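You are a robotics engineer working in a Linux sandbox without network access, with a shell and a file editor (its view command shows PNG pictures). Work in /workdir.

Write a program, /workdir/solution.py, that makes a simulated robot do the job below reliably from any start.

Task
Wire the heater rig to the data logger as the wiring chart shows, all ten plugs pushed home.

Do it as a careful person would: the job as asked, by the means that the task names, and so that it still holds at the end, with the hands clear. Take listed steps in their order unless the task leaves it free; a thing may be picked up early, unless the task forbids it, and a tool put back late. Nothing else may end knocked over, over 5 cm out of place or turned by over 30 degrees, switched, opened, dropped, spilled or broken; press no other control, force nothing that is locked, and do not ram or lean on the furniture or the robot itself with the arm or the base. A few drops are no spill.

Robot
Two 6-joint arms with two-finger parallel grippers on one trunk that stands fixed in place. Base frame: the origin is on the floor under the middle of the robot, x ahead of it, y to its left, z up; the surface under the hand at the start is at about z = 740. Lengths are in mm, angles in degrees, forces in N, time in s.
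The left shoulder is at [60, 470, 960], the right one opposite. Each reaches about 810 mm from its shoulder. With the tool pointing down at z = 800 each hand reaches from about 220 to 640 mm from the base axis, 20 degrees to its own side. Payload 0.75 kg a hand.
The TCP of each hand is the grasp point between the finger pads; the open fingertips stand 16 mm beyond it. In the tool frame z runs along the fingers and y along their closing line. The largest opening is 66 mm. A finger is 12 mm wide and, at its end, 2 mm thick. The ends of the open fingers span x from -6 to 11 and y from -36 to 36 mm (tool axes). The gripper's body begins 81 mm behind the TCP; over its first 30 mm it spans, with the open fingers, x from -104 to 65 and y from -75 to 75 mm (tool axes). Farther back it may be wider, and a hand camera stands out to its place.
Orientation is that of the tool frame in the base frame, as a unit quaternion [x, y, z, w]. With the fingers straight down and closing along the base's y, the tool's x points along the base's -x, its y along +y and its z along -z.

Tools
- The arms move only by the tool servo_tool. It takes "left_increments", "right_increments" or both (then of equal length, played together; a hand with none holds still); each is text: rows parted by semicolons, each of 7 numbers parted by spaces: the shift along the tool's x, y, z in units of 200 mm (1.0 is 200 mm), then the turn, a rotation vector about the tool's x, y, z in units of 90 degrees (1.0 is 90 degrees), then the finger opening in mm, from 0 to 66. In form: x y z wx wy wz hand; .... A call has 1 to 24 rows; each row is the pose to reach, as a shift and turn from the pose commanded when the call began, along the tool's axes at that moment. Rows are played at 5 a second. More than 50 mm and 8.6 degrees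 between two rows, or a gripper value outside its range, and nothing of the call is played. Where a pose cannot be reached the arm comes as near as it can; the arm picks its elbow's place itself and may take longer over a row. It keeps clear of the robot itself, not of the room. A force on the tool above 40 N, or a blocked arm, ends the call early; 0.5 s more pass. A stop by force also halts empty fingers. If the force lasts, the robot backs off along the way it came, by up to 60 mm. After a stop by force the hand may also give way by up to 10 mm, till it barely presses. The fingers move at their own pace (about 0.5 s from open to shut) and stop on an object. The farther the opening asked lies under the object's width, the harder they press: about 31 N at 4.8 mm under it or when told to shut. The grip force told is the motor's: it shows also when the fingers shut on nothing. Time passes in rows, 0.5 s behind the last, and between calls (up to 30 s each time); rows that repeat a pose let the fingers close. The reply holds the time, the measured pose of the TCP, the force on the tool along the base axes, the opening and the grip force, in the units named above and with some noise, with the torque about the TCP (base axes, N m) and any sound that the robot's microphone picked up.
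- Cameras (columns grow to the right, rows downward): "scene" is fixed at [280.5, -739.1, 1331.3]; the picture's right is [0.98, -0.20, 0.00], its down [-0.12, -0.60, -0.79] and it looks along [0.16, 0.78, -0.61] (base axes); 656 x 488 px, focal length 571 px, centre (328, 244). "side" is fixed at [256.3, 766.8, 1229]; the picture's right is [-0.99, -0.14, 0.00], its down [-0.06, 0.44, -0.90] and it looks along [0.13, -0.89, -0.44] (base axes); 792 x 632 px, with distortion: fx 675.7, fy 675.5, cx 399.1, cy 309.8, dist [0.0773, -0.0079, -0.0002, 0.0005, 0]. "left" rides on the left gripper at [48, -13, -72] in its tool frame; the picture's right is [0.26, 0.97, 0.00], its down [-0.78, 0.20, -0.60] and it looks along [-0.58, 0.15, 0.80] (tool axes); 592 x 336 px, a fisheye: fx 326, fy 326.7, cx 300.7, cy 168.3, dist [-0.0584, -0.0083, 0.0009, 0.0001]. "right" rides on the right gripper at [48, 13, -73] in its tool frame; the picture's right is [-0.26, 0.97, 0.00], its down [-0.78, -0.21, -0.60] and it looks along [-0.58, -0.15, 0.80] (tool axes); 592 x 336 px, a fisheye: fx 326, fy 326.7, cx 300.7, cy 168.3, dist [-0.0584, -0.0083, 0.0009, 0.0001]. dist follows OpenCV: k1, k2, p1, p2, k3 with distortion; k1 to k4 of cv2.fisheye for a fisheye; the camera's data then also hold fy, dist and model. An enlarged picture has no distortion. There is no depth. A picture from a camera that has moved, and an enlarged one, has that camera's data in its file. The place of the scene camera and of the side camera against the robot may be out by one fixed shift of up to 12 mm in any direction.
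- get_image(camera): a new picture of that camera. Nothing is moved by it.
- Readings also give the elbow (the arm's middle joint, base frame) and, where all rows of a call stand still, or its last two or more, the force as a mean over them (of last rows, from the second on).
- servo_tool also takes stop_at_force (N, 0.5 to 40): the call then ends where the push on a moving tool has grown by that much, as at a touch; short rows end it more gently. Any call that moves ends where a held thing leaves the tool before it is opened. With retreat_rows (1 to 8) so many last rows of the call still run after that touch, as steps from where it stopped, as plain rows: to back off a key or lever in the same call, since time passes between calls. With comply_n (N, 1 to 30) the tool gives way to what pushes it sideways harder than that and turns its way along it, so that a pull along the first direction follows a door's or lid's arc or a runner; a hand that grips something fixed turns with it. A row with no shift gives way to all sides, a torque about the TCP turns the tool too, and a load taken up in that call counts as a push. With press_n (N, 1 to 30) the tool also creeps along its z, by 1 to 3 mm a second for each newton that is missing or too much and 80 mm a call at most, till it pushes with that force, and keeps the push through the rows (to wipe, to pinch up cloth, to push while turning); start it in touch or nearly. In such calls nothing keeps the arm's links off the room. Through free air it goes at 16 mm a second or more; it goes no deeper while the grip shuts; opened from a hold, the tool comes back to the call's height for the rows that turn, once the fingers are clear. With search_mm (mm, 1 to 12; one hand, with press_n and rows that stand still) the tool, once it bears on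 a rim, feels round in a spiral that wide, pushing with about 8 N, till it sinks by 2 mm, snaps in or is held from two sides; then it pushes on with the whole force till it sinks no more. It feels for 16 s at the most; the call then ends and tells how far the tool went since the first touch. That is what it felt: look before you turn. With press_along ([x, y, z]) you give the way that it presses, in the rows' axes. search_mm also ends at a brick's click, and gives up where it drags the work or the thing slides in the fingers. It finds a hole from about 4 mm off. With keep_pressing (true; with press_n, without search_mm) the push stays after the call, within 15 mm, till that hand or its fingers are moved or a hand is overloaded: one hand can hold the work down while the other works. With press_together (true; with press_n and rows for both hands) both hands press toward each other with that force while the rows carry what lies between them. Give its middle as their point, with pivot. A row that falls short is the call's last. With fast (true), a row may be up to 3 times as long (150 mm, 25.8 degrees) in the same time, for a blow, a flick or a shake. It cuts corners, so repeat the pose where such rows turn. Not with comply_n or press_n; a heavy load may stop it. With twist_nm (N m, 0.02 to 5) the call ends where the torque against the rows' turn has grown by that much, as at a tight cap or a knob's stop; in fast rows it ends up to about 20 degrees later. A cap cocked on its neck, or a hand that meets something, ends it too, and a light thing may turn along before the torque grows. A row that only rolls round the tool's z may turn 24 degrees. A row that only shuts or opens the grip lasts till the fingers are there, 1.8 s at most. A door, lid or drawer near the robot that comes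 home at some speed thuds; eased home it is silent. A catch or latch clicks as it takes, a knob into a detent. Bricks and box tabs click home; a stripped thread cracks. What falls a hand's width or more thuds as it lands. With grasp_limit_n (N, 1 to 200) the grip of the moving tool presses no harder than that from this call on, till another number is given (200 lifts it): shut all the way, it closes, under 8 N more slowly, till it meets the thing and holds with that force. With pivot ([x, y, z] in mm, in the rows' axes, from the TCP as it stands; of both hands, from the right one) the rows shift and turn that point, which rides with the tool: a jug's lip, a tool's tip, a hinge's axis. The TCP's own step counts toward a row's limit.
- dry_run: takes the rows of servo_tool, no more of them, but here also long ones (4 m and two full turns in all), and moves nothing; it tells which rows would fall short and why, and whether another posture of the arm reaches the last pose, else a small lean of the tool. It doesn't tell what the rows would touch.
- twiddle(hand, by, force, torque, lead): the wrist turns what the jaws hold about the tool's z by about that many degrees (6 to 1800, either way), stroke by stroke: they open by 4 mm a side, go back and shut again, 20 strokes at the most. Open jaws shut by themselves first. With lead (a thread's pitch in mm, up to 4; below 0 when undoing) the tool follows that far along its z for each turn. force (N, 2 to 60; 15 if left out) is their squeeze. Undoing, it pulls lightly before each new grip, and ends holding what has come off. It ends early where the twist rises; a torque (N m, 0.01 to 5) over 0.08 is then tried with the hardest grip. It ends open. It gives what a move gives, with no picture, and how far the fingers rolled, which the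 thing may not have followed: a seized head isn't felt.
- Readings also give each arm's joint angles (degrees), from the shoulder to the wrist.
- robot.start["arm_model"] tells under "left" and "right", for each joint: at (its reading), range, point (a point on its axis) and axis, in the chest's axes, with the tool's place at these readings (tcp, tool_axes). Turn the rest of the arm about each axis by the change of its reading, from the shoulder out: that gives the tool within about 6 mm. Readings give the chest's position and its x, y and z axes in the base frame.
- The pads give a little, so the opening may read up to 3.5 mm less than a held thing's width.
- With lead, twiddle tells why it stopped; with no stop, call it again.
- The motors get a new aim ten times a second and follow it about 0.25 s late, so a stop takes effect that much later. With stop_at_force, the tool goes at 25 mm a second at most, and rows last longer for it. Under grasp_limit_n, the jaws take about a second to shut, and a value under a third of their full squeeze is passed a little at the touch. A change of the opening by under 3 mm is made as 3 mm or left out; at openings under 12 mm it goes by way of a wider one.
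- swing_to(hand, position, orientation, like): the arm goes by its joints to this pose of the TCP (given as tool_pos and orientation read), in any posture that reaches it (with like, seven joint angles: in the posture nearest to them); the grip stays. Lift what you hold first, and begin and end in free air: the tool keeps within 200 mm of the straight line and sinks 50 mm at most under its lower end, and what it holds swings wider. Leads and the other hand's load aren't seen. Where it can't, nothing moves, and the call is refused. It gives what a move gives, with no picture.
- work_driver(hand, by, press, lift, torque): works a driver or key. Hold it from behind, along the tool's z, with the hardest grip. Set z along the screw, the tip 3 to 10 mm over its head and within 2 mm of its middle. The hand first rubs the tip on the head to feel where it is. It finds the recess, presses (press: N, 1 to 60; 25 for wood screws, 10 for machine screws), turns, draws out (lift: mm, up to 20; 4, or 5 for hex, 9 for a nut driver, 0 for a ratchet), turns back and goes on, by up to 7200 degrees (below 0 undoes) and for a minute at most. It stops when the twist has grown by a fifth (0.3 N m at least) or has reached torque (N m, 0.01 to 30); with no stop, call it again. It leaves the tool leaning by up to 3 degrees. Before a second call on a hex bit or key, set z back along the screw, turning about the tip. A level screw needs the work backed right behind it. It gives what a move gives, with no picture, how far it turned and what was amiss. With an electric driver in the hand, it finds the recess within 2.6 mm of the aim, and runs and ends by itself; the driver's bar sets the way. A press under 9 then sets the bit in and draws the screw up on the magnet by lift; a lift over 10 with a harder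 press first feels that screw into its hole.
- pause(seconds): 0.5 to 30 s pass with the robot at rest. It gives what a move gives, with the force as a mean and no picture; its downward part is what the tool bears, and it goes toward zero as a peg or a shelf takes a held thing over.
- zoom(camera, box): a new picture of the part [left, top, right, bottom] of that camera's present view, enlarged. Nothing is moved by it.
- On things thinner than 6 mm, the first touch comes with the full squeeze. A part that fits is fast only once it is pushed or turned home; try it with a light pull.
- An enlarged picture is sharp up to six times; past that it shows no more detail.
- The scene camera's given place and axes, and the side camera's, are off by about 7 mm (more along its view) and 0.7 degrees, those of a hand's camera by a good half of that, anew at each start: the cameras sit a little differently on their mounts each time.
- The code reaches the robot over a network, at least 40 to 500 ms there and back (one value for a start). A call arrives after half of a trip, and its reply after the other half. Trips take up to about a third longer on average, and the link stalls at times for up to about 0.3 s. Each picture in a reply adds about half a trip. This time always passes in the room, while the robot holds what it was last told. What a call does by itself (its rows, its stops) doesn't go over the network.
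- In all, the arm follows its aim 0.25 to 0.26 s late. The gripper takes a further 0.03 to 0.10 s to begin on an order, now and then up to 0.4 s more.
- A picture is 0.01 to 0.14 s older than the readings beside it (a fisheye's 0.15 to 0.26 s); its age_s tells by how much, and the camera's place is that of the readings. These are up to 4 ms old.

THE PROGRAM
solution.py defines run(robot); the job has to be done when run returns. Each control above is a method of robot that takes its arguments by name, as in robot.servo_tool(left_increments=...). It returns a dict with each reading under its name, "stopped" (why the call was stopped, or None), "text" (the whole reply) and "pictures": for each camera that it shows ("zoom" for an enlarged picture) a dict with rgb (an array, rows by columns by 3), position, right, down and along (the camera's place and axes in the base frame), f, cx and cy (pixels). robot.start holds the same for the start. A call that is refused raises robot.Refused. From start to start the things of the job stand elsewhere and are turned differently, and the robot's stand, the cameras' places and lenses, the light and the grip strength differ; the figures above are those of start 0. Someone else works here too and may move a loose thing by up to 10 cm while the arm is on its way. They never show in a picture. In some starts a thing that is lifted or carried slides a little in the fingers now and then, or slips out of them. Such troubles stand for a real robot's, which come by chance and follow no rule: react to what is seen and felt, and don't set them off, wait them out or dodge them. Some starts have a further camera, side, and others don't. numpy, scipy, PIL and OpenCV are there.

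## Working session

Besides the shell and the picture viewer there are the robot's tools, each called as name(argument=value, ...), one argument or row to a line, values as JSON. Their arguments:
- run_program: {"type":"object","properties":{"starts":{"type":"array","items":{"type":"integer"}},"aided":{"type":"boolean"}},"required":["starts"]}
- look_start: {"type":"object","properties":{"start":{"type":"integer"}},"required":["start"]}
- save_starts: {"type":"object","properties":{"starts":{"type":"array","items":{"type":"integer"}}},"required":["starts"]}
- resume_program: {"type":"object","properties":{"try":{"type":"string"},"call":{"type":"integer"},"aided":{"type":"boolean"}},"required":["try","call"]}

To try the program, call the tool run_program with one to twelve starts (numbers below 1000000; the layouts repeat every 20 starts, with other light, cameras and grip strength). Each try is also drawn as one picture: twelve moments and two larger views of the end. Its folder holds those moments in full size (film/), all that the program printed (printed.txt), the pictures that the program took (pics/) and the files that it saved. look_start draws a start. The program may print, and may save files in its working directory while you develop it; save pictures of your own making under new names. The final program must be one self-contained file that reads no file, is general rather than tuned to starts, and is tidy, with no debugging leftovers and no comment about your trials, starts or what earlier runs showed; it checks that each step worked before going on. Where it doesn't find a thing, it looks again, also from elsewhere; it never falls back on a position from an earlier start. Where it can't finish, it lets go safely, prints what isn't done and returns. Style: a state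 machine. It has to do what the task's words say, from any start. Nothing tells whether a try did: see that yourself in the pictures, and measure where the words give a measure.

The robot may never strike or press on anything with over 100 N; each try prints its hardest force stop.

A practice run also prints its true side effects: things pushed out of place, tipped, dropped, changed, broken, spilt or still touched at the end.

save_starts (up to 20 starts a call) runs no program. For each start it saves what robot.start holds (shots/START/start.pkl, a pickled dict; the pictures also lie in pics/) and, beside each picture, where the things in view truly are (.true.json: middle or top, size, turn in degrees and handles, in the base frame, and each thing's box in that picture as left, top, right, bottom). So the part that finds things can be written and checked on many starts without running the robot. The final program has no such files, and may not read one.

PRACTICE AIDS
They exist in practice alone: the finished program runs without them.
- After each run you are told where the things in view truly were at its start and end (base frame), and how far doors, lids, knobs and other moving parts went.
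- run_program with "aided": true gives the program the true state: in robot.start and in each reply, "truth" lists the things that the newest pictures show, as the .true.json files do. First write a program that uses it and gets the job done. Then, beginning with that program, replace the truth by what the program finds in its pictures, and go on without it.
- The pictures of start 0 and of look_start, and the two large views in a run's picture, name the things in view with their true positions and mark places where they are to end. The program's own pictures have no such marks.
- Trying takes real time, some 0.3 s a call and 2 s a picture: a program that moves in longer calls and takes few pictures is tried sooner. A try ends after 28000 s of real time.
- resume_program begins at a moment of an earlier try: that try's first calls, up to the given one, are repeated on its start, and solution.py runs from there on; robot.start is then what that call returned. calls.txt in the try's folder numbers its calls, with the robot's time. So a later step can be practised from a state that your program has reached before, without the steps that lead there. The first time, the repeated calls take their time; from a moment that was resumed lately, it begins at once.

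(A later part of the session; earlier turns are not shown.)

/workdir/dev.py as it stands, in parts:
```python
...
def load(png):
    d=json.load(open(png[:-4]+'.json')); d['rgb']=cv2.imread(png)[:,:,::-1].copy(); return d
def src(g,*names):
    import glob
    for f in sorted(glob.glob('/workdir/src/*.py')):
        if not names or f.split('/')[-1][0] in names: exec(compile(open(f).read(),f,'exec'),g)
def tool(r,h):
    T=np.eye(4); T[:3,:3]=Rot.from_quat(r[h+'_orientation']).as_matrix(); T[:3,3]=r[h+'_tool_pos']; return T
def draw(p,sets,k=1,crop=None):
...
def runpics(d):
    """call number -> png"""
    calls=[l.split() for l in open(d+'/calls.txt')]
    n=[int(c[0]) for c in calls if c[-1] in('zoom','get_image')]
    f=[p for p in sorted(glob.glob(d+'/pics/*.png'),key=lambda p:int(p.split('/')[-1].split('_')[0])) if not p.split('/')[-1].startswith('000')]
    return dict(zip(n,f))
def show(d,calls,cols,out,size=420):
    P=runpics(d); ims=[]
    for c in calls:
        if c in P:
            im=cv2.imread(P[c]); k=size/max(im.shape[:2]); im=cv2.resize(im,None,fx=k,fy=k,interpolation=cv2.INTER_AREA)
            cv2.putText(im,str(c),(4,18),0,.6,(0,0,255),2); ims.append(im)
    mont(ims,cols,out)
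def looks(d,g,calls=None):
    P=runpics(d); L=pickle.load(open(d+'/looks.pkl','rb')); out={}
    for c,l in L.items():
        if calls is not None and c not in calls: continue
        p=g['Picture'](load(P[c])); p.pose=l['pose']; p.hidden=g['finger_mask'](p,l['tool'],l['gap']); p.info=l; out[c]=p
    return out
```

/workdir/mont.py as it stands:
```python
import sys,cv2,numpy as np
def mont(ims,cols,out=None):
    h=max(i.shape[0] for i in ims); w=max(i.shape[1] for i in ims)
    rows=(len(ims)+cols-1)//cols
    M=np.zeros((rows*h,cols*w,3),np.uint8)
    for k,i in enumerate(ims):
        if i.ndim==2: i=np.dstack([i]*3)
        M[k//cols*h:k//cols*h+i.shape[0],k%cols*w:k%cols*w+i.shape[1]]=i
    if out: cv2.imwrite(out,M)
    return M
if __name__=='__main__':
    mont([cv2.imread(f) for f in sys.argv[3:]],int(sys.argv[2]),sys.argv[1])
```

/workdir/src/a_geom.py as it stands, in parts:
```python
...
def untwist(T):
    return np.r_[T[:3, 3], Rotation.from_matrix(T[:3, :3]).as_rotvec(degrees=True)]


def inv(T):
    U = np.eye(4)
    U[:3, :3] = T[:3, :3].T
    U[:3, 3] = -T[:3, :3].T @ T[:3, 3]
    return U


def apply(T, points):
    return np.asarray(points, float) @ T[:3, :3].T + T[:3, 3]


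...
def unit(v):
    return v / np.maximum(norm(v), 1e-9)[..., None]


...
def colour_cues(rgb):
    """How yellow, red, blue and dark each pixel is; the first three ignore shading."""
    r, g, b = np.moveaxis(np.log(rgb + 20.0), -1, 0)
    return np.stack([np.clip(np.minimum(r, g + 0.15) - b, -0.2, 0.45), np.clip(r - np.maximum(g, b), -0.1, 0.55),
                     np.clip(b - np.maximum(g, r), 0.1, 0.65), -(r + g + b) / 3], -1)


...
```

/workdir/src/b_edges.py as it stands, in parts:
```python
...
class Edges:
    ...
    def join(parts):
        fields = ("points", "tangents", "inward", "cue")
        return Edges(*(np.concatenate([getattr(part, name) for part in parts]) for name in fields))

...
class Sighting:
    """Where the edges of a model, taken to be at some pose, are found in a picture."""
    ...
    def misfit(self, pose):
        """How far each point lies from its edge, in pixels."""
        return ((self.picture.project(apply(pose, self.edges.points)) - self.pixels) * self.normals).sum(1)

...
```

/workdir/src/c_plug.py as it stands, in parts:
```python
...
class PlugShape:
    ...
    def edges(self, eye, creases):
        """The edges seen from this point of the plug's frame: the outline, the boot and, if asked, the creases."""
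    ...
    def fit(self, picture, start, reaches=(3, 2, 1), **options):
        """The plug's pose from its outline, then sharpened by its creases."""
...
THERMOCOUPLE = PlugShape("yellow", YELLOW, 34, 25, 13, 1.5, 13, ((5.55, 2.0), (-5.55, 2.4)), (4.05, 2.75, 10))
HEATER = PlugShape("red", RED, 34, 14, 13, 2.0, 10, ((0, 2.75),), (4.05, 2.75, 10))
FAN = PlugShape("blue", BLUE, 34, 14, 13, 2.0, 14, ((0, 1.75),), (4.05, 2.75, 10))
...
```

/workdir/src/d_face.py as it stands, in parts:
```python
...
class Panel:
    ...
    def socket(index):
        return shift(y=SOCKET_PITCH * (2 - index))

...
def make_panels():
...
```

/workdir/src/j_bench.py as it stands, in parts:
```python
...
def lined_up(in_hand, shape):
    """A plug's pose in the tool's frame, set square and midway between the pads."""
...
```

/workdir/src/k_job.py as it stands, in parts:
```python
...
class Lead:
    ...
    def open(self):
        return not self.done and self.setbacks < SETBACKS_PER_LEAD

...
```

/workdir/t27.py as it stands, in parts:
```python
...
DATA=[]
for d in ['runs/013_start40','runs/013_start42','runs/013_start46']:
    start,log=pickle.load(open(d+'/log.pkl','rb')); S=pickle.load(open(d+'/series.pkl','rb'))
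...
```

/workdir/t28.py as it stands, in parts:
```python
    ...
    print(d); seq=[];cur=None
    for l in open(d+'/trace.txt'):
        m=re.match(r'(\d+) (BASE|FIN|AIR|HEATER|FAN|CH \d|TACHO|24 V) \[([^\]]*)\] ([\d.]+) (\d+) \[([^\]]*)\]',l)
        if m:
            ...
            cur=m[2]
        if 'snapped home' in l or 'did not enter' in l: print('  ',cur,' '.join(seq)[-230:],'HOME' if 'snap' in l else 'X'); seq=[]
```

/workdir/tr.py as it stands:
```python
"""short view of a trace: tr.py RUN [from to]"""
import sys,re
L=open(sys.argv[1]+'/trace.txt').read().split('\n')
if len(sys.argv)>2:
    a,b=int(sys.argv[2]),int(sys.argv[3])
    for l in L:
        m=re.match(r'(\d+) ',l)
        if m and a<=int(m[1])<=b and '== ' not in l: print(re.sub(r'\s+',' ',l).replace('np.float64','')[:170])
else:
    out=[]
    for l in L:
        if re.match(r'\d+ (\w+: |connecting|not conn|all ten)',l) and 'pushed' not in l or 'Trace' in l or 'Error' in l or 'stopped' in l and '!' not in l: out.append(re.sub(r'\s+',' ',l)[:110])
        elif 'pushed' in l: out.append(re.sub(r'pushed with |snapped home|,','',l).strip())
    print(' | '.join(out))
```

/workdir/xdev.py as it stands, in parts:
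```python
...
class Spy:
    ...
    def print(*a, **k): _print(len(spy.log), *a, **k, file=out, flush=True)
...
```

```bash
cd /workdir && export OMP_NUM_THREADS=1 OPENBLAS_NUM_THREADS=1 && cat > t31.py <<'E'
from dev import *
src(globals())
import sys,re
rig,log=make_panels()
for d in sys.argv[1:]:
  Ls=pickle.load(open(d+'/looks.pkl','rb')); rec={}
  for l in open(d+'/trace.txt'):
    m=re.match(r'(\d+) (BASE|FIN|AIR|HEATER|FAN|CH \d|TACHO|24 V) \[([^\]]*)\] ([\d.]+) (\d+) \[([^\]]*)\]',l)
    if m:
        c=int(m[1]); lab=m[2]; pan=rig if lab in rig.labels else log; i=pan.labels.index(lab); sh=pan.shapes[i]
        nxt=min((k for k in Ls if k>c),default=None)
        if nxt is None: continue
        e=[e for e in Ls[nxt]['ends'] if e[0]==lab][0]
        s=(e[3]@pan.socket(i))[:3,3]; s0=(Ls[c]['panels'][pan is log]@pan.socket(i))[:3,3]; ray=unit(s-Ls[c]['pose'][:3,3])
        t=np.array(m[3].split(),float); o=(s-s0)@ray
        rec.setdefault(lab,[]).append((c,t,o,s-s0-o*ray,ray,sh))
    if 'snapped home' in l:
        R=rec.pop(lab); app=[r for r in R if -16<r[1][0]<-5][-2:]; ins=[r for r in R if r[0]>app[-1][0] and r[1][0]>2.5]
        tz=np.mean([r[2]+r[1][2]/r[4][2] for r in ins[:2]]); r=R[-1]; td=r[2]+(r[1][0]-r[5].pin_length)/r[4][0]
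        print(d[-2:],f'{lab:7s} far {R[0][2]:5.1f} approach {np.mean([r[2] for r in app]):5.1f}  true by z {tz:5.1f} by depth {td:5.1f}  across',app[-1][3].round(1), 'elev',round(np.degrees(np.arcsin(-app[-1][4][2]))))
E
python t31.py runs/013_start4? | sort -s -k1,1 
```

```text
40 TACHO   far   0.0 approach   1.0  true by z   1.3 by depth   1.7  across [0.2 0.7 0.2] elev 33
40 FAN     far   0.0 approach   0.0  true by z   0.6 by depth  -0.4  across [0. 0. 0.] elev 26
40 HEATER  far   0.0 approach   0.0  true by z   0.3 by depth  -0.1  across [0. 0. 0.] elev 32
40 24 V    far   0.0 approach   0.0  true by z  -0.5 by depth   1.9  across [0. 0. 0.] elev 28
40 CH 3    far   1.5 approach   2.5  true by z   1.8 by depth   1.3  across [0.6 0.4 1. ] elev 31
40 FIN     far   0.1 approach  -0.2  true by z   0.3 by depth   0.2  across [-0.  -0.3 -0.1] elev 27
40 BASE    far  -0.6 approach  -1.4  true by z   0.1 by depth   0.7  across [-0.  -0.5 -0.1] elev 26
40 CH 2    far   1.2 approach   1.0  true by z   1.5 by depth   1.5  across [0.4 0.7 0.7] elev 26
40 CH 1    far   2.2 approach   1.0  true by z   2.4 by depth   1.1  across [0.2 0.3 0.4] elev 26
40 AIR     far  -0.0 approach  -0.0  true by z   0.3 by depth  -0.7  across [-0.1 -0.3 -0.2] elev 27
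42 BASE    far  -4.2 approach  -3.5  true by z  -1.5 by depth  -1.0  across [ 0.  -0.1  0.1] elev 26
42 CH 2    far   0.1 approach  -3.4  true by z  -0.8 by depth  -1.6  across [0.6 0.9 1. ] elev 28
42 HEATER  far  -0.4 approach  -1.8  true by z  -1.3 by depth  -1.7  across [-0.4 -0.1 -0.7] elev 26
42 24 V    far   1.3 approach   0.4  true by z  -0.4 by depth  -0.4  across [0.1 0.4 0.1] elev 27
42 TACHO   far   1.4 approach   4.1  true by z   0.3 by depth  -1.1  across [-0.   0.3 -0.1] elev 30
42 FAN     far  -0.8 approach  -3.0  true by z  -0.8 by depth  -2.5  across [-0.4  0.4 -0.6] elev 36
46 AIR     far   0.4 approach  -0.1  true by z   0.7 by depth  -0.2  across [ 0.1 -0.4  0.1] elev 25
46 CH 1    far   1.2 approach   1.3  true by z   1.3 by depth   0.1  across [-0.1  0.2 -0.1] elev 27
46 FAN     far  -0.5 approach  -0.7  true by z   0.1 by depth  -0.6  across [ 0.1 -0.4  0.3] elev 28
46 TACHO   far   0.0 approach   0.0  true by z   0.5 by depth   1.1  across [0. 0. 0.] elev 27
46 CH 3    far   1.2 approach   2.4  true by z   2.5 by depth  -0.1  across [-0.1  0.3 -0.2] elev 25
46 FIN     far   1.2 approach   0.4  true by z   0.8 by depth   0.8  across [ 0.1 -0.5  0.2] elev 24
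46 HEATER  far   0.0 approach  -0.5  true by z   0.1 by depth   0.0  across [ 0.1 -0.6  0.1] elev 25
46 24 V    far   0.0 approach   0.0  true by z   1.7 by depth   0.8  across [0. 0. 0.] elev 28
46 CH 2    far   0.2 approach   2.6  true by z   1.9 by depth   0.3  across [-0.   0.1 -0.1] elev 27
46 BASE    far  -0.3 approach   0.3  true by z   1.5 by depth   0.9  across [ 0.3 -0.6  0.4] elev 24
```

```bash
cd /workdir && python tr.py runs/013_start42 700 1400 | grep -v "wide\|CH 3 \[" | cut -c1-170 | head -60; python tr.py runs/013_start42 715 800 | cut -c1-100 | grep "CH 3 \[" | head -20
```

```text
705 grip 0.0 [21, 25, 0, 5.5, 1.4, True, False] roll 0 [ 439.7 -171.8 750.7] [-10.5 1.3 -1.2]
708 near 0.98 [ 0. 0.1 -3.4 1.4 0.2 0.3]
711 down -1.3 [-1.2 0.9 1.3] [1.5 0.7 1.8]
714 slid [-1.2 -0.3 3.1 0.3 -8.6 -0.8]
742 slid [ 3. 0.3 -0.7 0.3 0.6 0.6]
776 slid [ 0. 0.3 1.5 0.8 -3.3 0.5]
778 insert: the plug did not enter CH 3
783 slid [-0.6 -0.2 -4.9 -0.7 5.2 -0.3]
849 insert: the plug did not enter CH 3
858 grip 0.3 [21, 25, 0, 3.5, 1.4, True, False] roll 0 [ 438.7 -174.2 750.1] [-12.1 0.9 1.2]
861 near 0.86 [-0.7 -0.4 -3.9 -1.2 0.6 0. ]
863 down -1.0 [ 0.4 -1. -1. ] [-2.4 -2.5 3. ]
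896 slid [ -5. -0.1 13.6 0.2 -25.8 -0.2]
898 slid [ -1.5 0.1 -13.9 -0.3 25.5 0. ]
930 insert: the plug did not enter CH 3
1001 insert: the plug did not enter CH 3
1010 grip 0.0 [21, 25, 0, 5.5, 1.4, True, False] roll 0 [ 439.3 -175.4 750.4] [-13.7 1.5 -1.3]
1013 near 0.98 [-0. 0.3 -3.4 1.3 0.2 0.3]
1016 down -1.3 [-0.8 -1.1 0.3] [0.5 1.2 2.5]
1038 slid [ -5.9 0.1 14.7 0.9 -26.8 0.4]
1040 slid [ -1.4 -0.2 -15.4 -0.8 26.6 -0.3]
1086 insert: the plug did not enter CH 3
1157 insert: the plug did not enter CH 3
1178 loose [('y', 432, 356, 748, 78, 1.41), ('y', 440, 219, 749, 2, 1.4)]
1178 loose [('y', 320, -128, 749, -103, 1.39), ('y', 440, -173, 749, -14, 1.37)]
1178 connecting AIR to CH 1
1180 grip 0.0 [21, 25, 0, 5.5, 1.4, True, False] roll 0 [ 439.8 -173.1 750.5] [-14.9 1.8 -2. ]
1183 near 0.99 [ 0.4 0.1 -3.7 2. 0.2 -0.1]
1185 down -0.4 [ 1.2 0.2 -0.4] [1.6 1.4 4.2]
1193 moves [(6, 5, 418), (1, -1, 562)]
1196 moves [(11, 11, 443), (0, 0, 598)]
1199 moves [(16, 16, 449), (0, 0, 619)]
1202 moves [(10, 10, 448), (1, 1, 627)]
1203 ! stopped in row 6 (right hand): the force on the tool passed its limit at 40 N (the readings are from after the stop); the commanded pose is now the measured one
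1203 pair: stopped in row 6 (right hand): the force on the tool passed its limit at 40 N (the readings are from after the stop); the commanded pose is now the measured on
1210 moves [(1, 1, 446), (0, 0, 632)]
1211 ! stopped in row 6 (right hand): the force on the tool passed its limit at 40 N (the readings are from after the stop); the commanded pose is now the measured one
1211 pair: stopped in row 6 (right hand): the force on the tool passed its limit at 40 N (the readings are from after the stop); the commanded pose is now the measured on
1220 moves [(8, 8, 439), (2, 1, 640)]
1225 moves [(9, 9, 459), (1, -1, 670)]
1230 moves [(54, 54, 469), (1, 0, 734)]
1235 moves [(35, 34, 470), (2, -1, 769)]
1238 grip 2.3 [11, 18, 0, 5.5, 4.6, True, False] roll 0 [429.5 54.5 747.4] [70.5 0.1 1.8]
1241 near 0.79 [-0.7 -0.2 -1.4 -2.1 0. -0.3]
1243 down -0.9 [ 1.3 -0.3 -0.9] [-1. 1.8 4.4]
1252 insert: the plug for CH 1 is not seen in the fingers
1257 insert: the plug for CH 1 is not seen in the fingers
1274 fetch: the yellow plug lies where the fingers cannot get at it
1286 fetch: the yellow plug lies where the fingers cannot get at it
1302 fetch: the yellow plug lies where the fingers cannot get at it
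1314 fetch: the yellow plug lies where the fingers cannot get at it
1326 fetch: the yellow plug lies where the fingers cannot get at it
1338 fetch: the yellow plug lies where the fingers cannot get at it
1350 fetch: the yellow plug lies where the fingers cannot get at it
1358 loose [('y', 433, 357, 748, 77, 1.41)]
1358 loose [('y', 320, -128, 747, -103, 1.32)]
1360 BASE gap 0.9 0.74 [0.1 0.8 0.5] [ 0.2 -0.7 -0.1]
1362 HEATER gap 0.1 0.6 [-0.5 0.7 1.6] [-1.5 -4.6 -2.1]
1364 FAN gap 0.7 0.69 [ 1. 0.6 -1.3] [ -1. -0.6 -14.6]
1367 CH 2 gap 0.7 0.66 [0.4 0.7 1.3] [ 0.2 -3.2 -0.2]
718 CH 3 [-30.1 0.2 6.1] 0.91 109 [-4.6 -3.6 2.2]
720 CH 3 [-15.3 -0.9 -0.5] 0.81 92 [-5.6 -4.3 1.2]
722 CH 3 [-5.5 0.7 0.3] 0.61 83 [-5. -4.2 1.4]
724 CH 3 [-1.8 -1.3 -0.8] 0.7 51 [-6. -3.5 0.9]
727 CH 3 [ 0.6 -0.4 0.5] 0.57 65 [-13.1 -1.8 1.4]
731 CH 3 [-13.7 -0.6 -0.1] 0.78 88 [-4.9 -3.6 1.5]
733 CH 3 [-6.5 -0.3 0.2] 0.57 80 [-5.7 -3.6 2.7]
735 CH 3 [-2.6 0.9 0.4] 0.6 82 [-4.2 -2.6 1.9]
738 CH 3 [ 0.6 -0.5 0.6] 0.63 59 [-2.9 4.9 -6.2]
742 CH 3 [-13.6 0.2 0.2] 0.87 97 [-5. -2.8 1.4]
744 CH 3 [-7.2 -1.2 0.9] 0.62 69 [-5.2 -4.1 2.3]
746 CH 3 [-2.1 1.1 1.2] 0.52 79 [-6.1 -3.1 1.2]
749 CH 3 [ 0.9 -0.3 0.6] 0.51 62 [-16.5 -3.5 4. ]
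753 CH 3 [-14.3 -1.3 -2.7] 0.77 74 [-4.8 -2.8 1.7]
755 CH 3 [-7.2 0.1 -0.8] 0.54 85 [-6.2 -3. 1.6]
757 CH 3 [-3.2 2.5 -2.1] 0.57 84 [-5.3 -3.9 3. ]
761 CH 3 [-15.2 -0.9 -1. ] 0.76 77 [-5.4 -3.1 2.8]
763 CH 3 [-8. 2.3 -1. ] 0.58 92 [-4.8 -4.3 1.6]
765 CH 3 [-1.9 1.1 0.8] 0.56 79 [-6.6 -3.3 1.5]
768 CH 3 [ 0.7 -0.5 0.7] 0.62 63 [-10.1 0.3 6.9]
```

View /workdir/runs/013_start42/film.png

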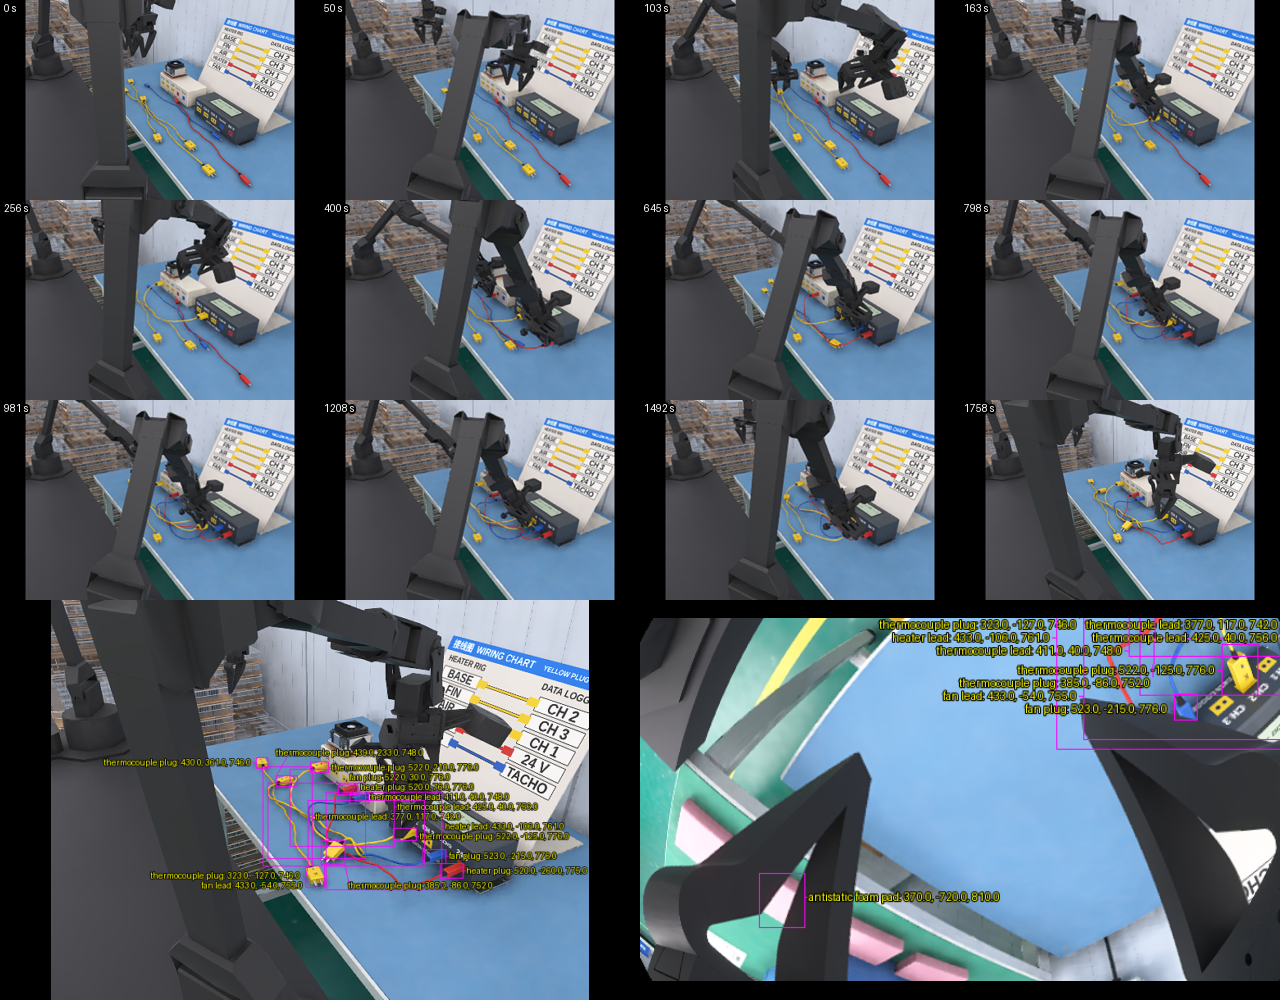

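```bash
cd /workdir && python tr.py runs/013_start46 0 260 | grep -v "wide\|CH . \[\|AIR \[" | cut -c1-190 | head -70; python tr.py runs/013_start46 440 500 | grep -v "wide\|CH . \[\|AIR \[" | cut -c1-190 | head -20
```

```text
16 calibrate: the left hand cannot reach [407. 56. 869.]
62 loose [('y', 514, 40, 749, 73, 1.42), ('y', 470, 264, 746, 81, 1.42), ('y', 363, 212, 749, 86, 1.41), ('r', 425, 128, 749, 77, 1.44), ('b', 489, 134, 747, 90, 1.44)]
62 loose [('y', 445, -450, 745, -96, 1.4), ('y', 328, -285, 750, -93, 1.38), ('y', 397, -221, 748, -92, 1.34), ('r', 405, -366, 745, -92, 1.34), ('b', 487, -362, 745, -90
62 connecting AIR to CH 1
64 grip 5.5 [27, 15, -23, 4.0, 1.0, False, False] roll 0 [513.2 41.1 748.4] [73.6 0.7 -0.1]
67 near 1.0 [-1. -1.7 -1.4 0.2 0.4 -0.4]
69 near 1.0 [ 0.2 -0.1 0. 0.2 0. 0.1]
71 near 1.0 [ 0.2 0.2 -0.1 -0. -0.1 0.1]
74 down 0.0 [0.4 2.1 0. ] [-1.5 1.3 1.5]
75 fetch: the fingers closed to 0.0 mm on the yellow plug
83 grip 6.1 [42.5, 0, -24, 4.0, 0.5, False, True] roll 0 [519.6 43.1 748.1] [84.9 0.3 -0.6]
86 near 1.0 [-0.6 -0.9 -1.2 1.1 -0.1 0.2]
88 near 1.0 [-0.2 -0.2 -0.1 0. 0. -0. ]
90 near 1.0 [ 0.3 0.4 -0. 0.1 -0. 0.1]
93 down -5.1 [ 0.4 -0.5 -5.1] [-7.3 6.3 4. ]
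94 fetch: the fingers closed to 0.0 mm on the yellow plug
102 grip 6.2 [43.333333333333336, -10, -24, 4.0, 0.5, False, True] roll 0 [517.6 46.1 748.4] [82.2 0.6 -0.8]
105 near 1.0 [-0.2 -1. -1.5 1.3 -0.4 0.2]
108 down -3.6 [-0.1 3.8 -3.2] [-6.1 4.3 7.9]
109 fetch: the fingers closed to 0.0 mm on the yellow plug
117 grip 6.1 [8, -15, -23, 4.0, 1.0, False, False] roll 0 [517. 44.7 748.1] [104.4 0.1 -0.2]
121 near 0.88 [-0.9 -1.7 -1.1 0.8 -0.2 -0. ]
123 down 0.6 [0.3 0.4 0.6] [-6.3 5.8 1.9]
124 fetch: the fingers closed to 0.0 mm on the yellow plug
132 grip 7.8 [42.5, 0, -28, 4.0, 0.5, False, True] roll 0 [521.3 44.2 748. ] [89.3 -0. -0.5]
135 near 1.0 [-0.7 -0.9 -1.2 1.1 0.1 0.1]
137 down -1.0 [-0. 0.8 -1. ] [-6.1 7.8 2.3]
140 fetch: the left hand cannot reach [404. 62. 760.]
143 recover: the left hand cannot reach [335. 64. 863.]
145 recover: the left hand cannot reach [321. 64. 891.]
156 grip 3.5 [21, 25, -11, 5.5, 1.4, True, False] roll 0 [408.1 83.3 751.7] [ 91.9 2.6 -10.5]
159 near 0.94 [ -0.5 -0.6 0.2 -11.1 -1. -0.2]
162 down 1.3 [-0.2 -1. 0.7] [-5.2 7.6 1.2]
172 moves [(33, 32, 491), (0, 0, 404), (0, 0, 333)]
175 grip 0.0 [21, 25, 0, 5.5, 1.4, True, False] roll 0 [ 447.1 -380. 746.8] [-85.6 -0.2 -1.9]
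178 near 0.98 [-0.1 2.3 -1.4 1.8 0.4 -0.3]
180 near 1.0 [ 0.3 -0.2 0.1 0. -0.2 0.1]
182 down 0.1 [1.1 0.9 0.1] [-0.2 -0.6 2.1]
189 insert: the plug for AIR is not seen in the fingers
198 insert: the plug for AIR is not seen in the fingers
209 grip 4.2 [21, 25, 0, 5.5, 4.6, True, False] roll 0 [432.3 63.9 751.9] [-0.6 2.7 -0.6]
212 near 0.91 [ 0.8 -0.4 -0.5 0.7 -1.7 0.2]
214 down -0.4 [-0.5 -0.9 -0.4] [-2.7 4.4 1.8]
237 ! heard: snap
237 ! stopped in row 4 (left hand): the arm was blocked; the commanded pose is now the measured one
239 AIR: pushed with 29 N, snapped home
258 ! heard: snap
260 CH 1: pushed with 21 N, snapped home
447 loose [('y', 362, 212, 747, 86, 1.42), ('r', 422, 103, 747, 79, 1.12)]
447 loose [('y', 328, -285, 748, -94, 1.37), ('r', 405, -379, 747, -100, 1.37)]
447 connecting HEATER to 24 V
449 grip 1.6 [21, 25, 0, 5.5, 4.6, True, False] roll 0 [422. 103.8 747.3] [79.2 0.5 3.3]
452 near 0.51 [ 1.4 -0.9 -1.3 0. -1.4 0.2]
454 down -0.0 [ 1.6 2.4 -0. ] [-4.7 6. 2. ]
455 fetch: the left hand cannot reach [414. 60. 765.]
479 grip 0.7 [21, 25, 0, 5.5, 1.4, True, False] roll 0 [422.6 104.9 745.6] [80.3 -1.2 0.3]
482 near 0.37 [-2.4 0.6 0.9 4.8 -2.5 -0.3]
482 fetch: the red plug is not where it was
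489 grip 1.1 [21, 25, -6, 5.5, 1.4, True, False] roll 0 [420.7 103.6 748.9] [ 79.9 0.7 -10.5]
492 near 0.57 [-0.6 -1.2 -1.6 10.7 0.1 0.7]
494 down 0.9 [-0.3 2.9 0.9] [-2.1 1.6 2.1]
497 shapes [0.75, 0.7] 12.8
497 slid [ 4.4 -0.1 1.8 -0.4 -2.1 -0. ]
```

```bash
cd /workdir && export OMP_NUM_THREADS=1 OPENBLAS_NUM_THREADS=1 && python -c "
from dev import *
show('runs/013_start46',[64,71,90,105,121,135,189,198,449,452,482,492],4,'v/a.png',380)
"; python - <<'E'
import pickle,numpy as np
np.set_printoptions(precision=1,suppress=True,linewidth=200)
s,log=pickle.load(open('/workdir/runs/013_start46/log.pkl','rb'))
for n in list(range(14,18))+list(range(72,76))+list(range(136,150))+[454,455,456]:
    f,k,r=log[n-1]
    if 'left_tool_pos' in r: print(n,f,r['left_tool_pos'],r['left_joint angles'],r['left_finger_gap'])
print(s['arm_model']['left']['range'])
E
```

```text
14 servo_tool [325.3, 330.9, 982.0] [27.0, -9.2, 0.0, 115.5, 1.1, 73.5, 56.8] 66.1
15 servo_tool [429.3, -2.2, 890.8] [57.2, 65.6, 0.0, 14.2, -16.1, 98.6, 79.8] 66.1
17 pause [429.2, -2.4, 890.8] [57.2, 65.6, 0.0, 14.2, -16.1, 98.7, 79.7] 66.1
72 servo_tool [503.1, 39.8, 786.7] [51.9, 62.5, 0.0, 42.9, -26.8, 67.7, 139.9] 33.1
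73 servo_tool [508.6, 40.3, 774.1] [51.5, 64.7, 0.0, 41.1, -27.0, 67.1, 140.1] 33.1
74 servo_tool [508.0, 38.1, 763.9] [51.5, 65.7, 0.0, 40.9, -26.5, 65.9, 140.7] 33.1
75 servo_tool [507.2, 33.4, 767.2] [51.7, 65.6, 0.0, 40.4, -26.3, 65.8, 140.9] 0.0
136 servo_tool [517.7, 28.7, 769.0] [50.5, 61.8, 0.0, 48.3, -26.2, 54.9, 154.4] 14.5
137 servo_tool [519.9, 29.1, 759.2] [50.4, 63.2, 0.0, 47.5, -26.9, 54.4, 155.7] 14.5
138 servo_tool [520.2, 29.2, 758.7] [50.4, 63.4, 0.0, 47.2, -26.8, 54.6, 155.7] 5.5
139 servo_tool [507.2, 30.6, 775.0] [51.4, 59.5, 0.0, 51.7, -27.3, 55.0, 157.0] 5.5
140 servo_tool [410.8, 68.9, 785.4] [57.5, 40.8, 0.0, 87.7, -37.2, 41.6, 175.5] 5.5
141 pause [410.7, 68.9, 785.6] [57.5, 40.8, 0.0, 87.7, -37.2, 41.6, 175.5] 5.5
142 servo_tool [409.7, 69.6, 785.5] [57.5, 40.8, 0.0, 87.7, -36.8, 42.0, 175.4] 13.6
143 servo_tool [392.4, 70.7, 810.7] [59.3, 36.6, 0.0, 90.0, -35.7, 44.9, 175.5] 13.6
144 pause [392.2, 70.8, 810.9] [59.4, 36.5, 0.0, 90.0, -35.7, 44.9, 175.5] 13.6
145 servo_tool [378.1, 70.7, 838.0] [60.9, 32.4, 0.0, 91.5, -34.4, 47.7, 175.0] 13.6
146 pause [377.9, 70.8, 838.1] [60.9, 32.4, 0.0, 91.5, -34.4, 47.7, 175.0] 13.6
147 servo_tool [327.1, 334.0, 982.6] [25.9, -8.8, 0.0, 114.9, 1.6, 74.3, 57.8] 65.5
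148 servo_tool [327.3, 333.9, 982.8] [25.9, -8.8, 0.0, 114.9, 1.6, 74.3, 57.8] 65.5
149 servo_tool [404.0, 84.9, 876.7] [50.0, 32.1, 0.0, 79.1, -5.2, 61.2, 24.0] 65.5
454 servo_tool [422.5, 101.2, 762.2] [52.4, 62.3, 0.0, 48.1, -18.0, 88.4, 137.7] 25.2
455 servo_tool [422.7, 100.7, 762.1] [52.4, 62.3, 0.0, 48.1, -18.0, 88.3, 137.8] 12.8
456 pause [422.8, 100.6, 762.2] [52.4, 62.3, 0.0, 48.1, -18.0, 88.3, 137.8] 12.8
[[-175.0, 175.0], [-104.0, 70.0], [0.0, 0.0], [2.0, 178.0], [-175.0, 175.0], [-105.0, 126.0], [-175.0, 175.0]]
```

View /workdir/v/a.png

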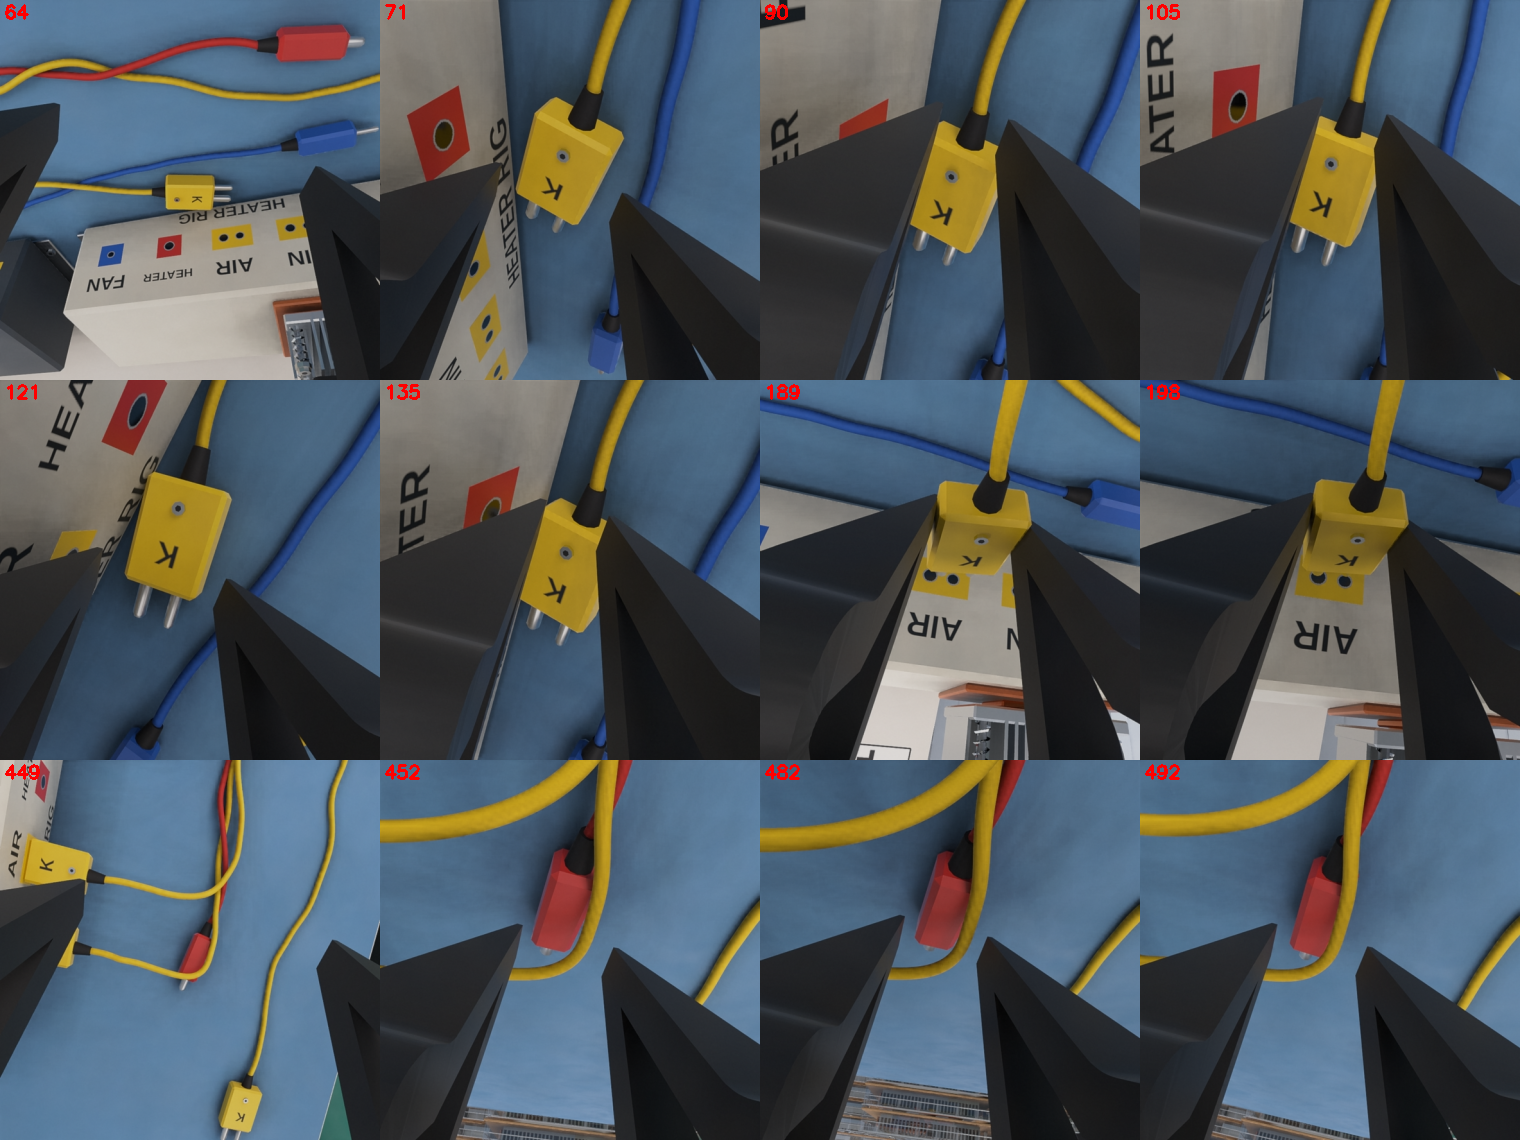

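```bash
cd /workdir && export OMP_NUM_THREADS=1 OPENBLAS_NUM_THREADS=1 && python tr.py runs/013_start46 160 200 | cut -c1-120; cat > t32.py <<'E'
from dev import *
src(globals())
ims=[]
for d,lab,calls in(('runs/013_start46','AIR',[165,189,198]),('runs/013_start42','CH 3',[582,694,722])):
  P=looks(d,globals(),calls)
  for c in calls:
    if c not in P: print('no',c,[k for k in runpics(d) if abs(k-c)<4]); continue
    p=P[c]; e=[e for e in p.info['ends'] if e[0]==lab][0]; sh=THERMOCOUPLE; tool=p.info['tool']
    exp=tool@lined_up(e[2],sh)
    pose,share=sh.fit(p,tool@e[2],(1.7,1.5,1),hidden=p.hidden,prior=exp,spread=(.7,.5,.7,1,2.4,1))
    print(c,share,untwist(inv(tool@e[2])@pose),untwist(e[2]))
    seen=Sighting(p,pose,sh.edges(apply(inv(pose),p.eye),False),.4,p.hidden); ok=np.abs(seen.misfit(pose))<max(.7,.12*seen.scale)
    ims.append(draw(p,[(apply(pose,sh.edges(apply(inv(pose),p.eye),False).points),(0,0,255)),(seen.pixels[ok],(0,255,0)),(seen.pixels[~ok],(255,0,255))],2,520))
mont(ims,3,'v/a.png')
E
python t32.py
```

```text
162 down 1.3 [-0.2 -1. 0.7] [-5.2 7.6 1.2]
165 wide 0.47 0.47
172 moves [(33, 32, 491), (0, 0, 404), (0, 0, 333)]
175 grip 0.0 [21, 25, 0, 5.5, 1.4, True, False] roll 0 [ 447.1 -380. 746.8] [-85.6 -0.2 -1.9]
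178 near 0.98 [-0.1 2.3 -1.4 1.8 0.4 -0.3]
180 near 1.0 [ 0.3 -0.2 0.1 0. -0.2 0.1]
182 down 0.1 [1.1 0.9 0.1] [-0.2 -0.6 2.1]
189 wide 0.45 0.44
189 insert: the plug for AIR is not seen in the fingers
194 wide 0.45 0.46
194 AIR [-31.5 1.7 7.5] 0.46 150 [-5.5 5.8 1.5]
196 wide 0.47 0.5
196 AIR [-12.1 2.5 -1.5] 0.5 99 [-4.6 5.2 2.7]
198 wide 0.43 0.39
198 insert: the plug for AIR is not seen in the fingers
165 0.4251968503937008 [-0.57 -0.51  0.09 -0.96 -0.09 -0.68] [ -17.1     0.     22.16   -0.   -155.     -0.  ]
189 0.448 [-0.35  0.62 -0.15 -0.51  0.78  1.22] [ -16.15   -0.63   21.42    0.59 -154.67   -1.41]
198 0.432 [-0.36 -0.12  0.07  1.48  0.28 -0.11] [ -16.11    0.16   21.85   -1.49 -154.04   -2.51]
582 0.5905511811023622 [ 0.18 -0.09 -0.21 -0.25  0.14 -0.11] [ -24.28    0.79   27.94   -1.51 -153.44    1.73]
694 0.3732394366197183 [ 0.07 -0.19 -0.06 -0.4   0.01 -0.33] [ -23.93   -0.     27.58    0.16 -153.62    0.2 ]
722 0.6086956521739131 [ 0.04  0.1  -0.25  0.19  0.33  0.17] [ -17.14   -0.32   18.43    1.46 -163.5     0.2 ]
```

View /workdir/v/a.png

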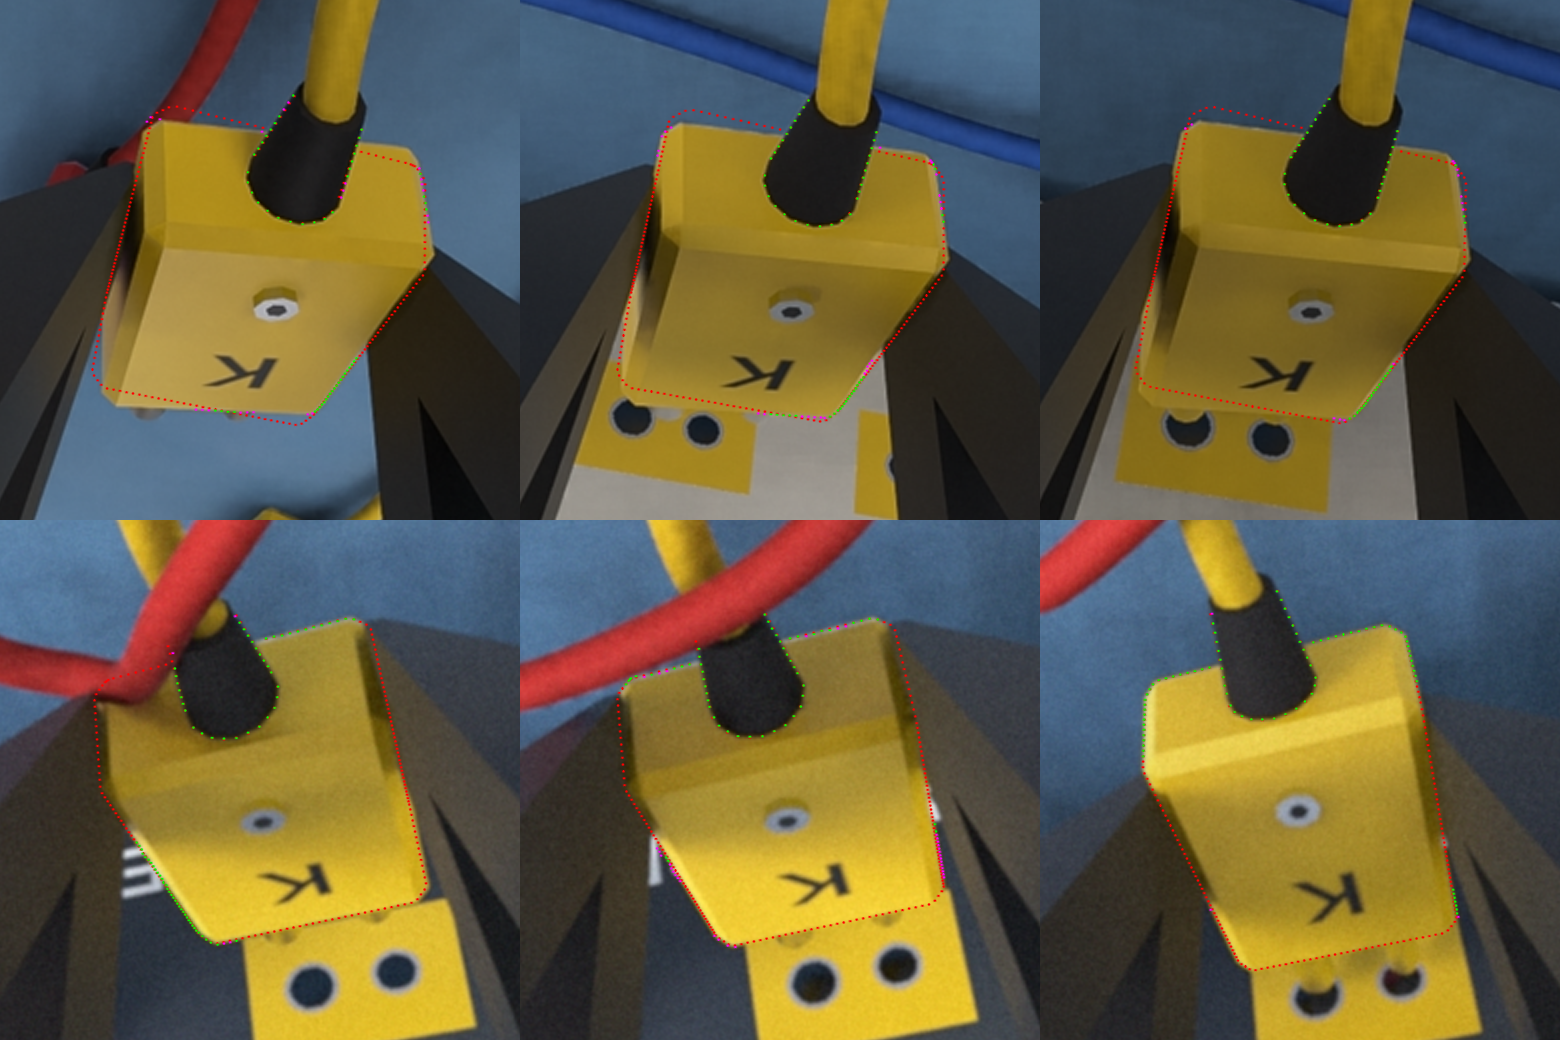

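```bash
cd /workdir && export OMP_NUM_THREADS=1 OPENBLAS_NUM_THREADS=1 && cat > t33.py <<'E'
from dev import *
src(globals())
import re
rig,log=make_panels()
def cues(rgb,top):
    rgb=cv2.GaussianBlur(rgb,(0,0),.8); c=colour_cues(rgb); r,g,b=np.moveaxis(np.log(rgb+20.),-1,0)
    c[...,0]=np.clip(np.minimum(r,g+.15)-b,-.2,top[0]); c[...,1]=np.clip(r-np.maximum(g,b),-.1,top[1]); return c
for d in ['runs/013_start40','runs/013_start42','runs/013_start46']:
    rec={}
    for l in open(d+'/trace.txt'):
        m=re.match(r'(\d+) (BASE|FIN|AIR|HEATER|FAN|CH \d|TACHO|24 V) \[([^\]]*)\] ([\d.]+) (\d+) \[([^\]]*)\]',l)
        if m and len(rec.get(m[2],[]))<7: rec.setdefault(m[2],[]).append(int(m[1]))
    for lab,calls in rec.items():
        pan=rig if lab in rig.labels else log; sh=pan.shapes[pan.labels.index(lab)]
        if sh is FAN: continue
        P=looks(d,globals(),calls); out=[]
        for top,sp in (((.45,.55),1),((.45,.55),4),((.6,.7),4),((.75,.85),4),((1.,1.1),4)):
            S=[];X=[]
            for c in calls:
                p=P[c]; p.cues=cues(p.rgb,top); e=[e for e in p.info['ends'] if e[0]==lab][0]; tool=p.info['tool']
                pose,share=sh.fit(p,tool@e[2],(1.7,1.5,1),hidden=p.hidden,prior=tool@lined_up(e[2],sh),spread=(.7,.5,.7,sp,2.4,1))
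                S.append(share); X.append(apply(inv(tool@e[2])@pose,[sh.pin_length,0,0]))
            out.append(f'{np.mean(S):.2f}/{np.min(S):.2f} {np.mean(X,0)[0]:+.1f}')
        print(d[-2:],f'{lab:7s}',' | '.join(out))
E
python t33.py
```

```text
40 HEATER  0.96/0.90 +9.9 | 0.95/0.90 +9.9 | 0.96/0.91 +9.9 | 0.96/0.91 +9.9 | 0.96/0.91 +9.9
40 24 V    0.98/0.94 +10.0 | 0.98/0.94 +10.0 | 0.97/0.93 +10.0 | 0.97/0.93 +10.0 | 0.97/0.93 +10.1
40 CH 3    0.77/0.72 +12.9 | 0.77/0.72 +12.9 | 0.78/0.73 +13.0 | 0.79/0.73 +13.0 | 0.80/0.72 +13.0
40 FIN     0.84/0.74 +13.0 | 0.84/0.74 +13.0 | 0.84/0.74 +13.0 | 0.85/0.74 +13.0 | 0.84/0.73 +13.1
40 BASE    0.85/0.78 +13.0 | 0.85/0.78 +13.0 | 0.85/0.77 +13.0 | 0.85/0.77 +13.1 | 0.83/0.75 +13.1
40 CH 2    0.83/0.78 +13.0 | 0.83/0.78 +13.0 | 0.85/0.78 +13.0 | 0.86/0.78 +13.0 | 0.88/0.78 +13.0
40 CH 1    0.81/0.69 +13.0 | 0.81/0.69 +13.0 | 0.82/0.70 +13.0 | 0.82/0.70 +13.0 | 0.83/0.71 +13.0
40 AIR     0.83/0.76 +13.0 | 0.83/0.76 +13.0 | 0.84/0.76 +13.0 | 0.86/0.76 +13.0 | 0.87/0.76 +13.1
42 BASE    0.80/0.70 +13.0 | 0.80/0.70 +13.0 | 0.81/0.71 +13.0 | 0.82/0.71 +13.1 | 0.83/0.71 +13.1
42 CH 2    0.65/0.49 +13.0 | 0.66/0.54 +13.0 | 0.74/0.56 +13.1 | 0.79/0.66 +13.1 | 0.82/0.71 +13.2
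42 HEATER  0.85/0.74 +10.0 | 0.85/0.74 +10.0 | 0.87/0.79 +10.0 | 0.88/0.81 +10.0 | 0.88/0.81 +10.0
42 24 V    0.83/0.61 +9.9 | 0.82/0.61 +9.9 | 0.82/0.62 +10.0 | 0.84/0.70 +10.0 | 0.85/0.66 +10.0
42 CH 3    0.60/0.58 +12.9 | 0.60/0.58 +12.9 | 0.62/0.58 +13.0 | 0.61/0.56 +13.0 | 0.63/0.55 +13.0
46 AIR     0.74/0.45 +12.9 | 0.85/0.80 +13.0 | 0.85/0.80 +13.0 | 0.86/0.81 +13.1 | 0.87/0.80 +13.1
46 CH 1    0.82/0.63 +13.0 | 0.82/0.63 +13.0 | 0.83/0.71 +13.0 | 0.84/0.72 +13.0 | 0.86/0.72 +13.0
46 CH 3    0.66/0.22 +13.0 | 0.66/0.22 +13.0 | 0.67/0.21 +13.0 | 0.68/0.21 +13.0 | 0.70/0.21 +13.1
46 FIN     0.80/0.74 +13.0 | 0.80/0.74 +13.0 | 0.81/0.74 +13.0 | 0.81/0.75 +13.0 | 0.82/0.71 +13.1
46 HEATER  0.54/0.48 +10.0 | 0.55/0.50 +9.9 | 0.55/0.50 +10.0 | 0.54/0.50 +9.9 | 0.55/0.50 +10.0
46 24 V    0.98/0.90 +10.0 | 0.98/0.90 +10.0 | 0.97/0.90 +10.0 | 0.97/0.90 +10.1 | 0.97/0.91 +10.1
46 CH 2    0.80/0.60 +12.9 | 0.80/0.59 +12.9 | 0.82/0.63 +12.9 | 0.83/0.70 +13.0 | 0.84/0.70 +13.0
46 BASE    0.79/0.71 +12.9 | 0.79/0.71 +12.9 | 0.79/0.71 +13.0 | 0.77/0.71 +13.0 | 0.72/0.61 +13.1
```

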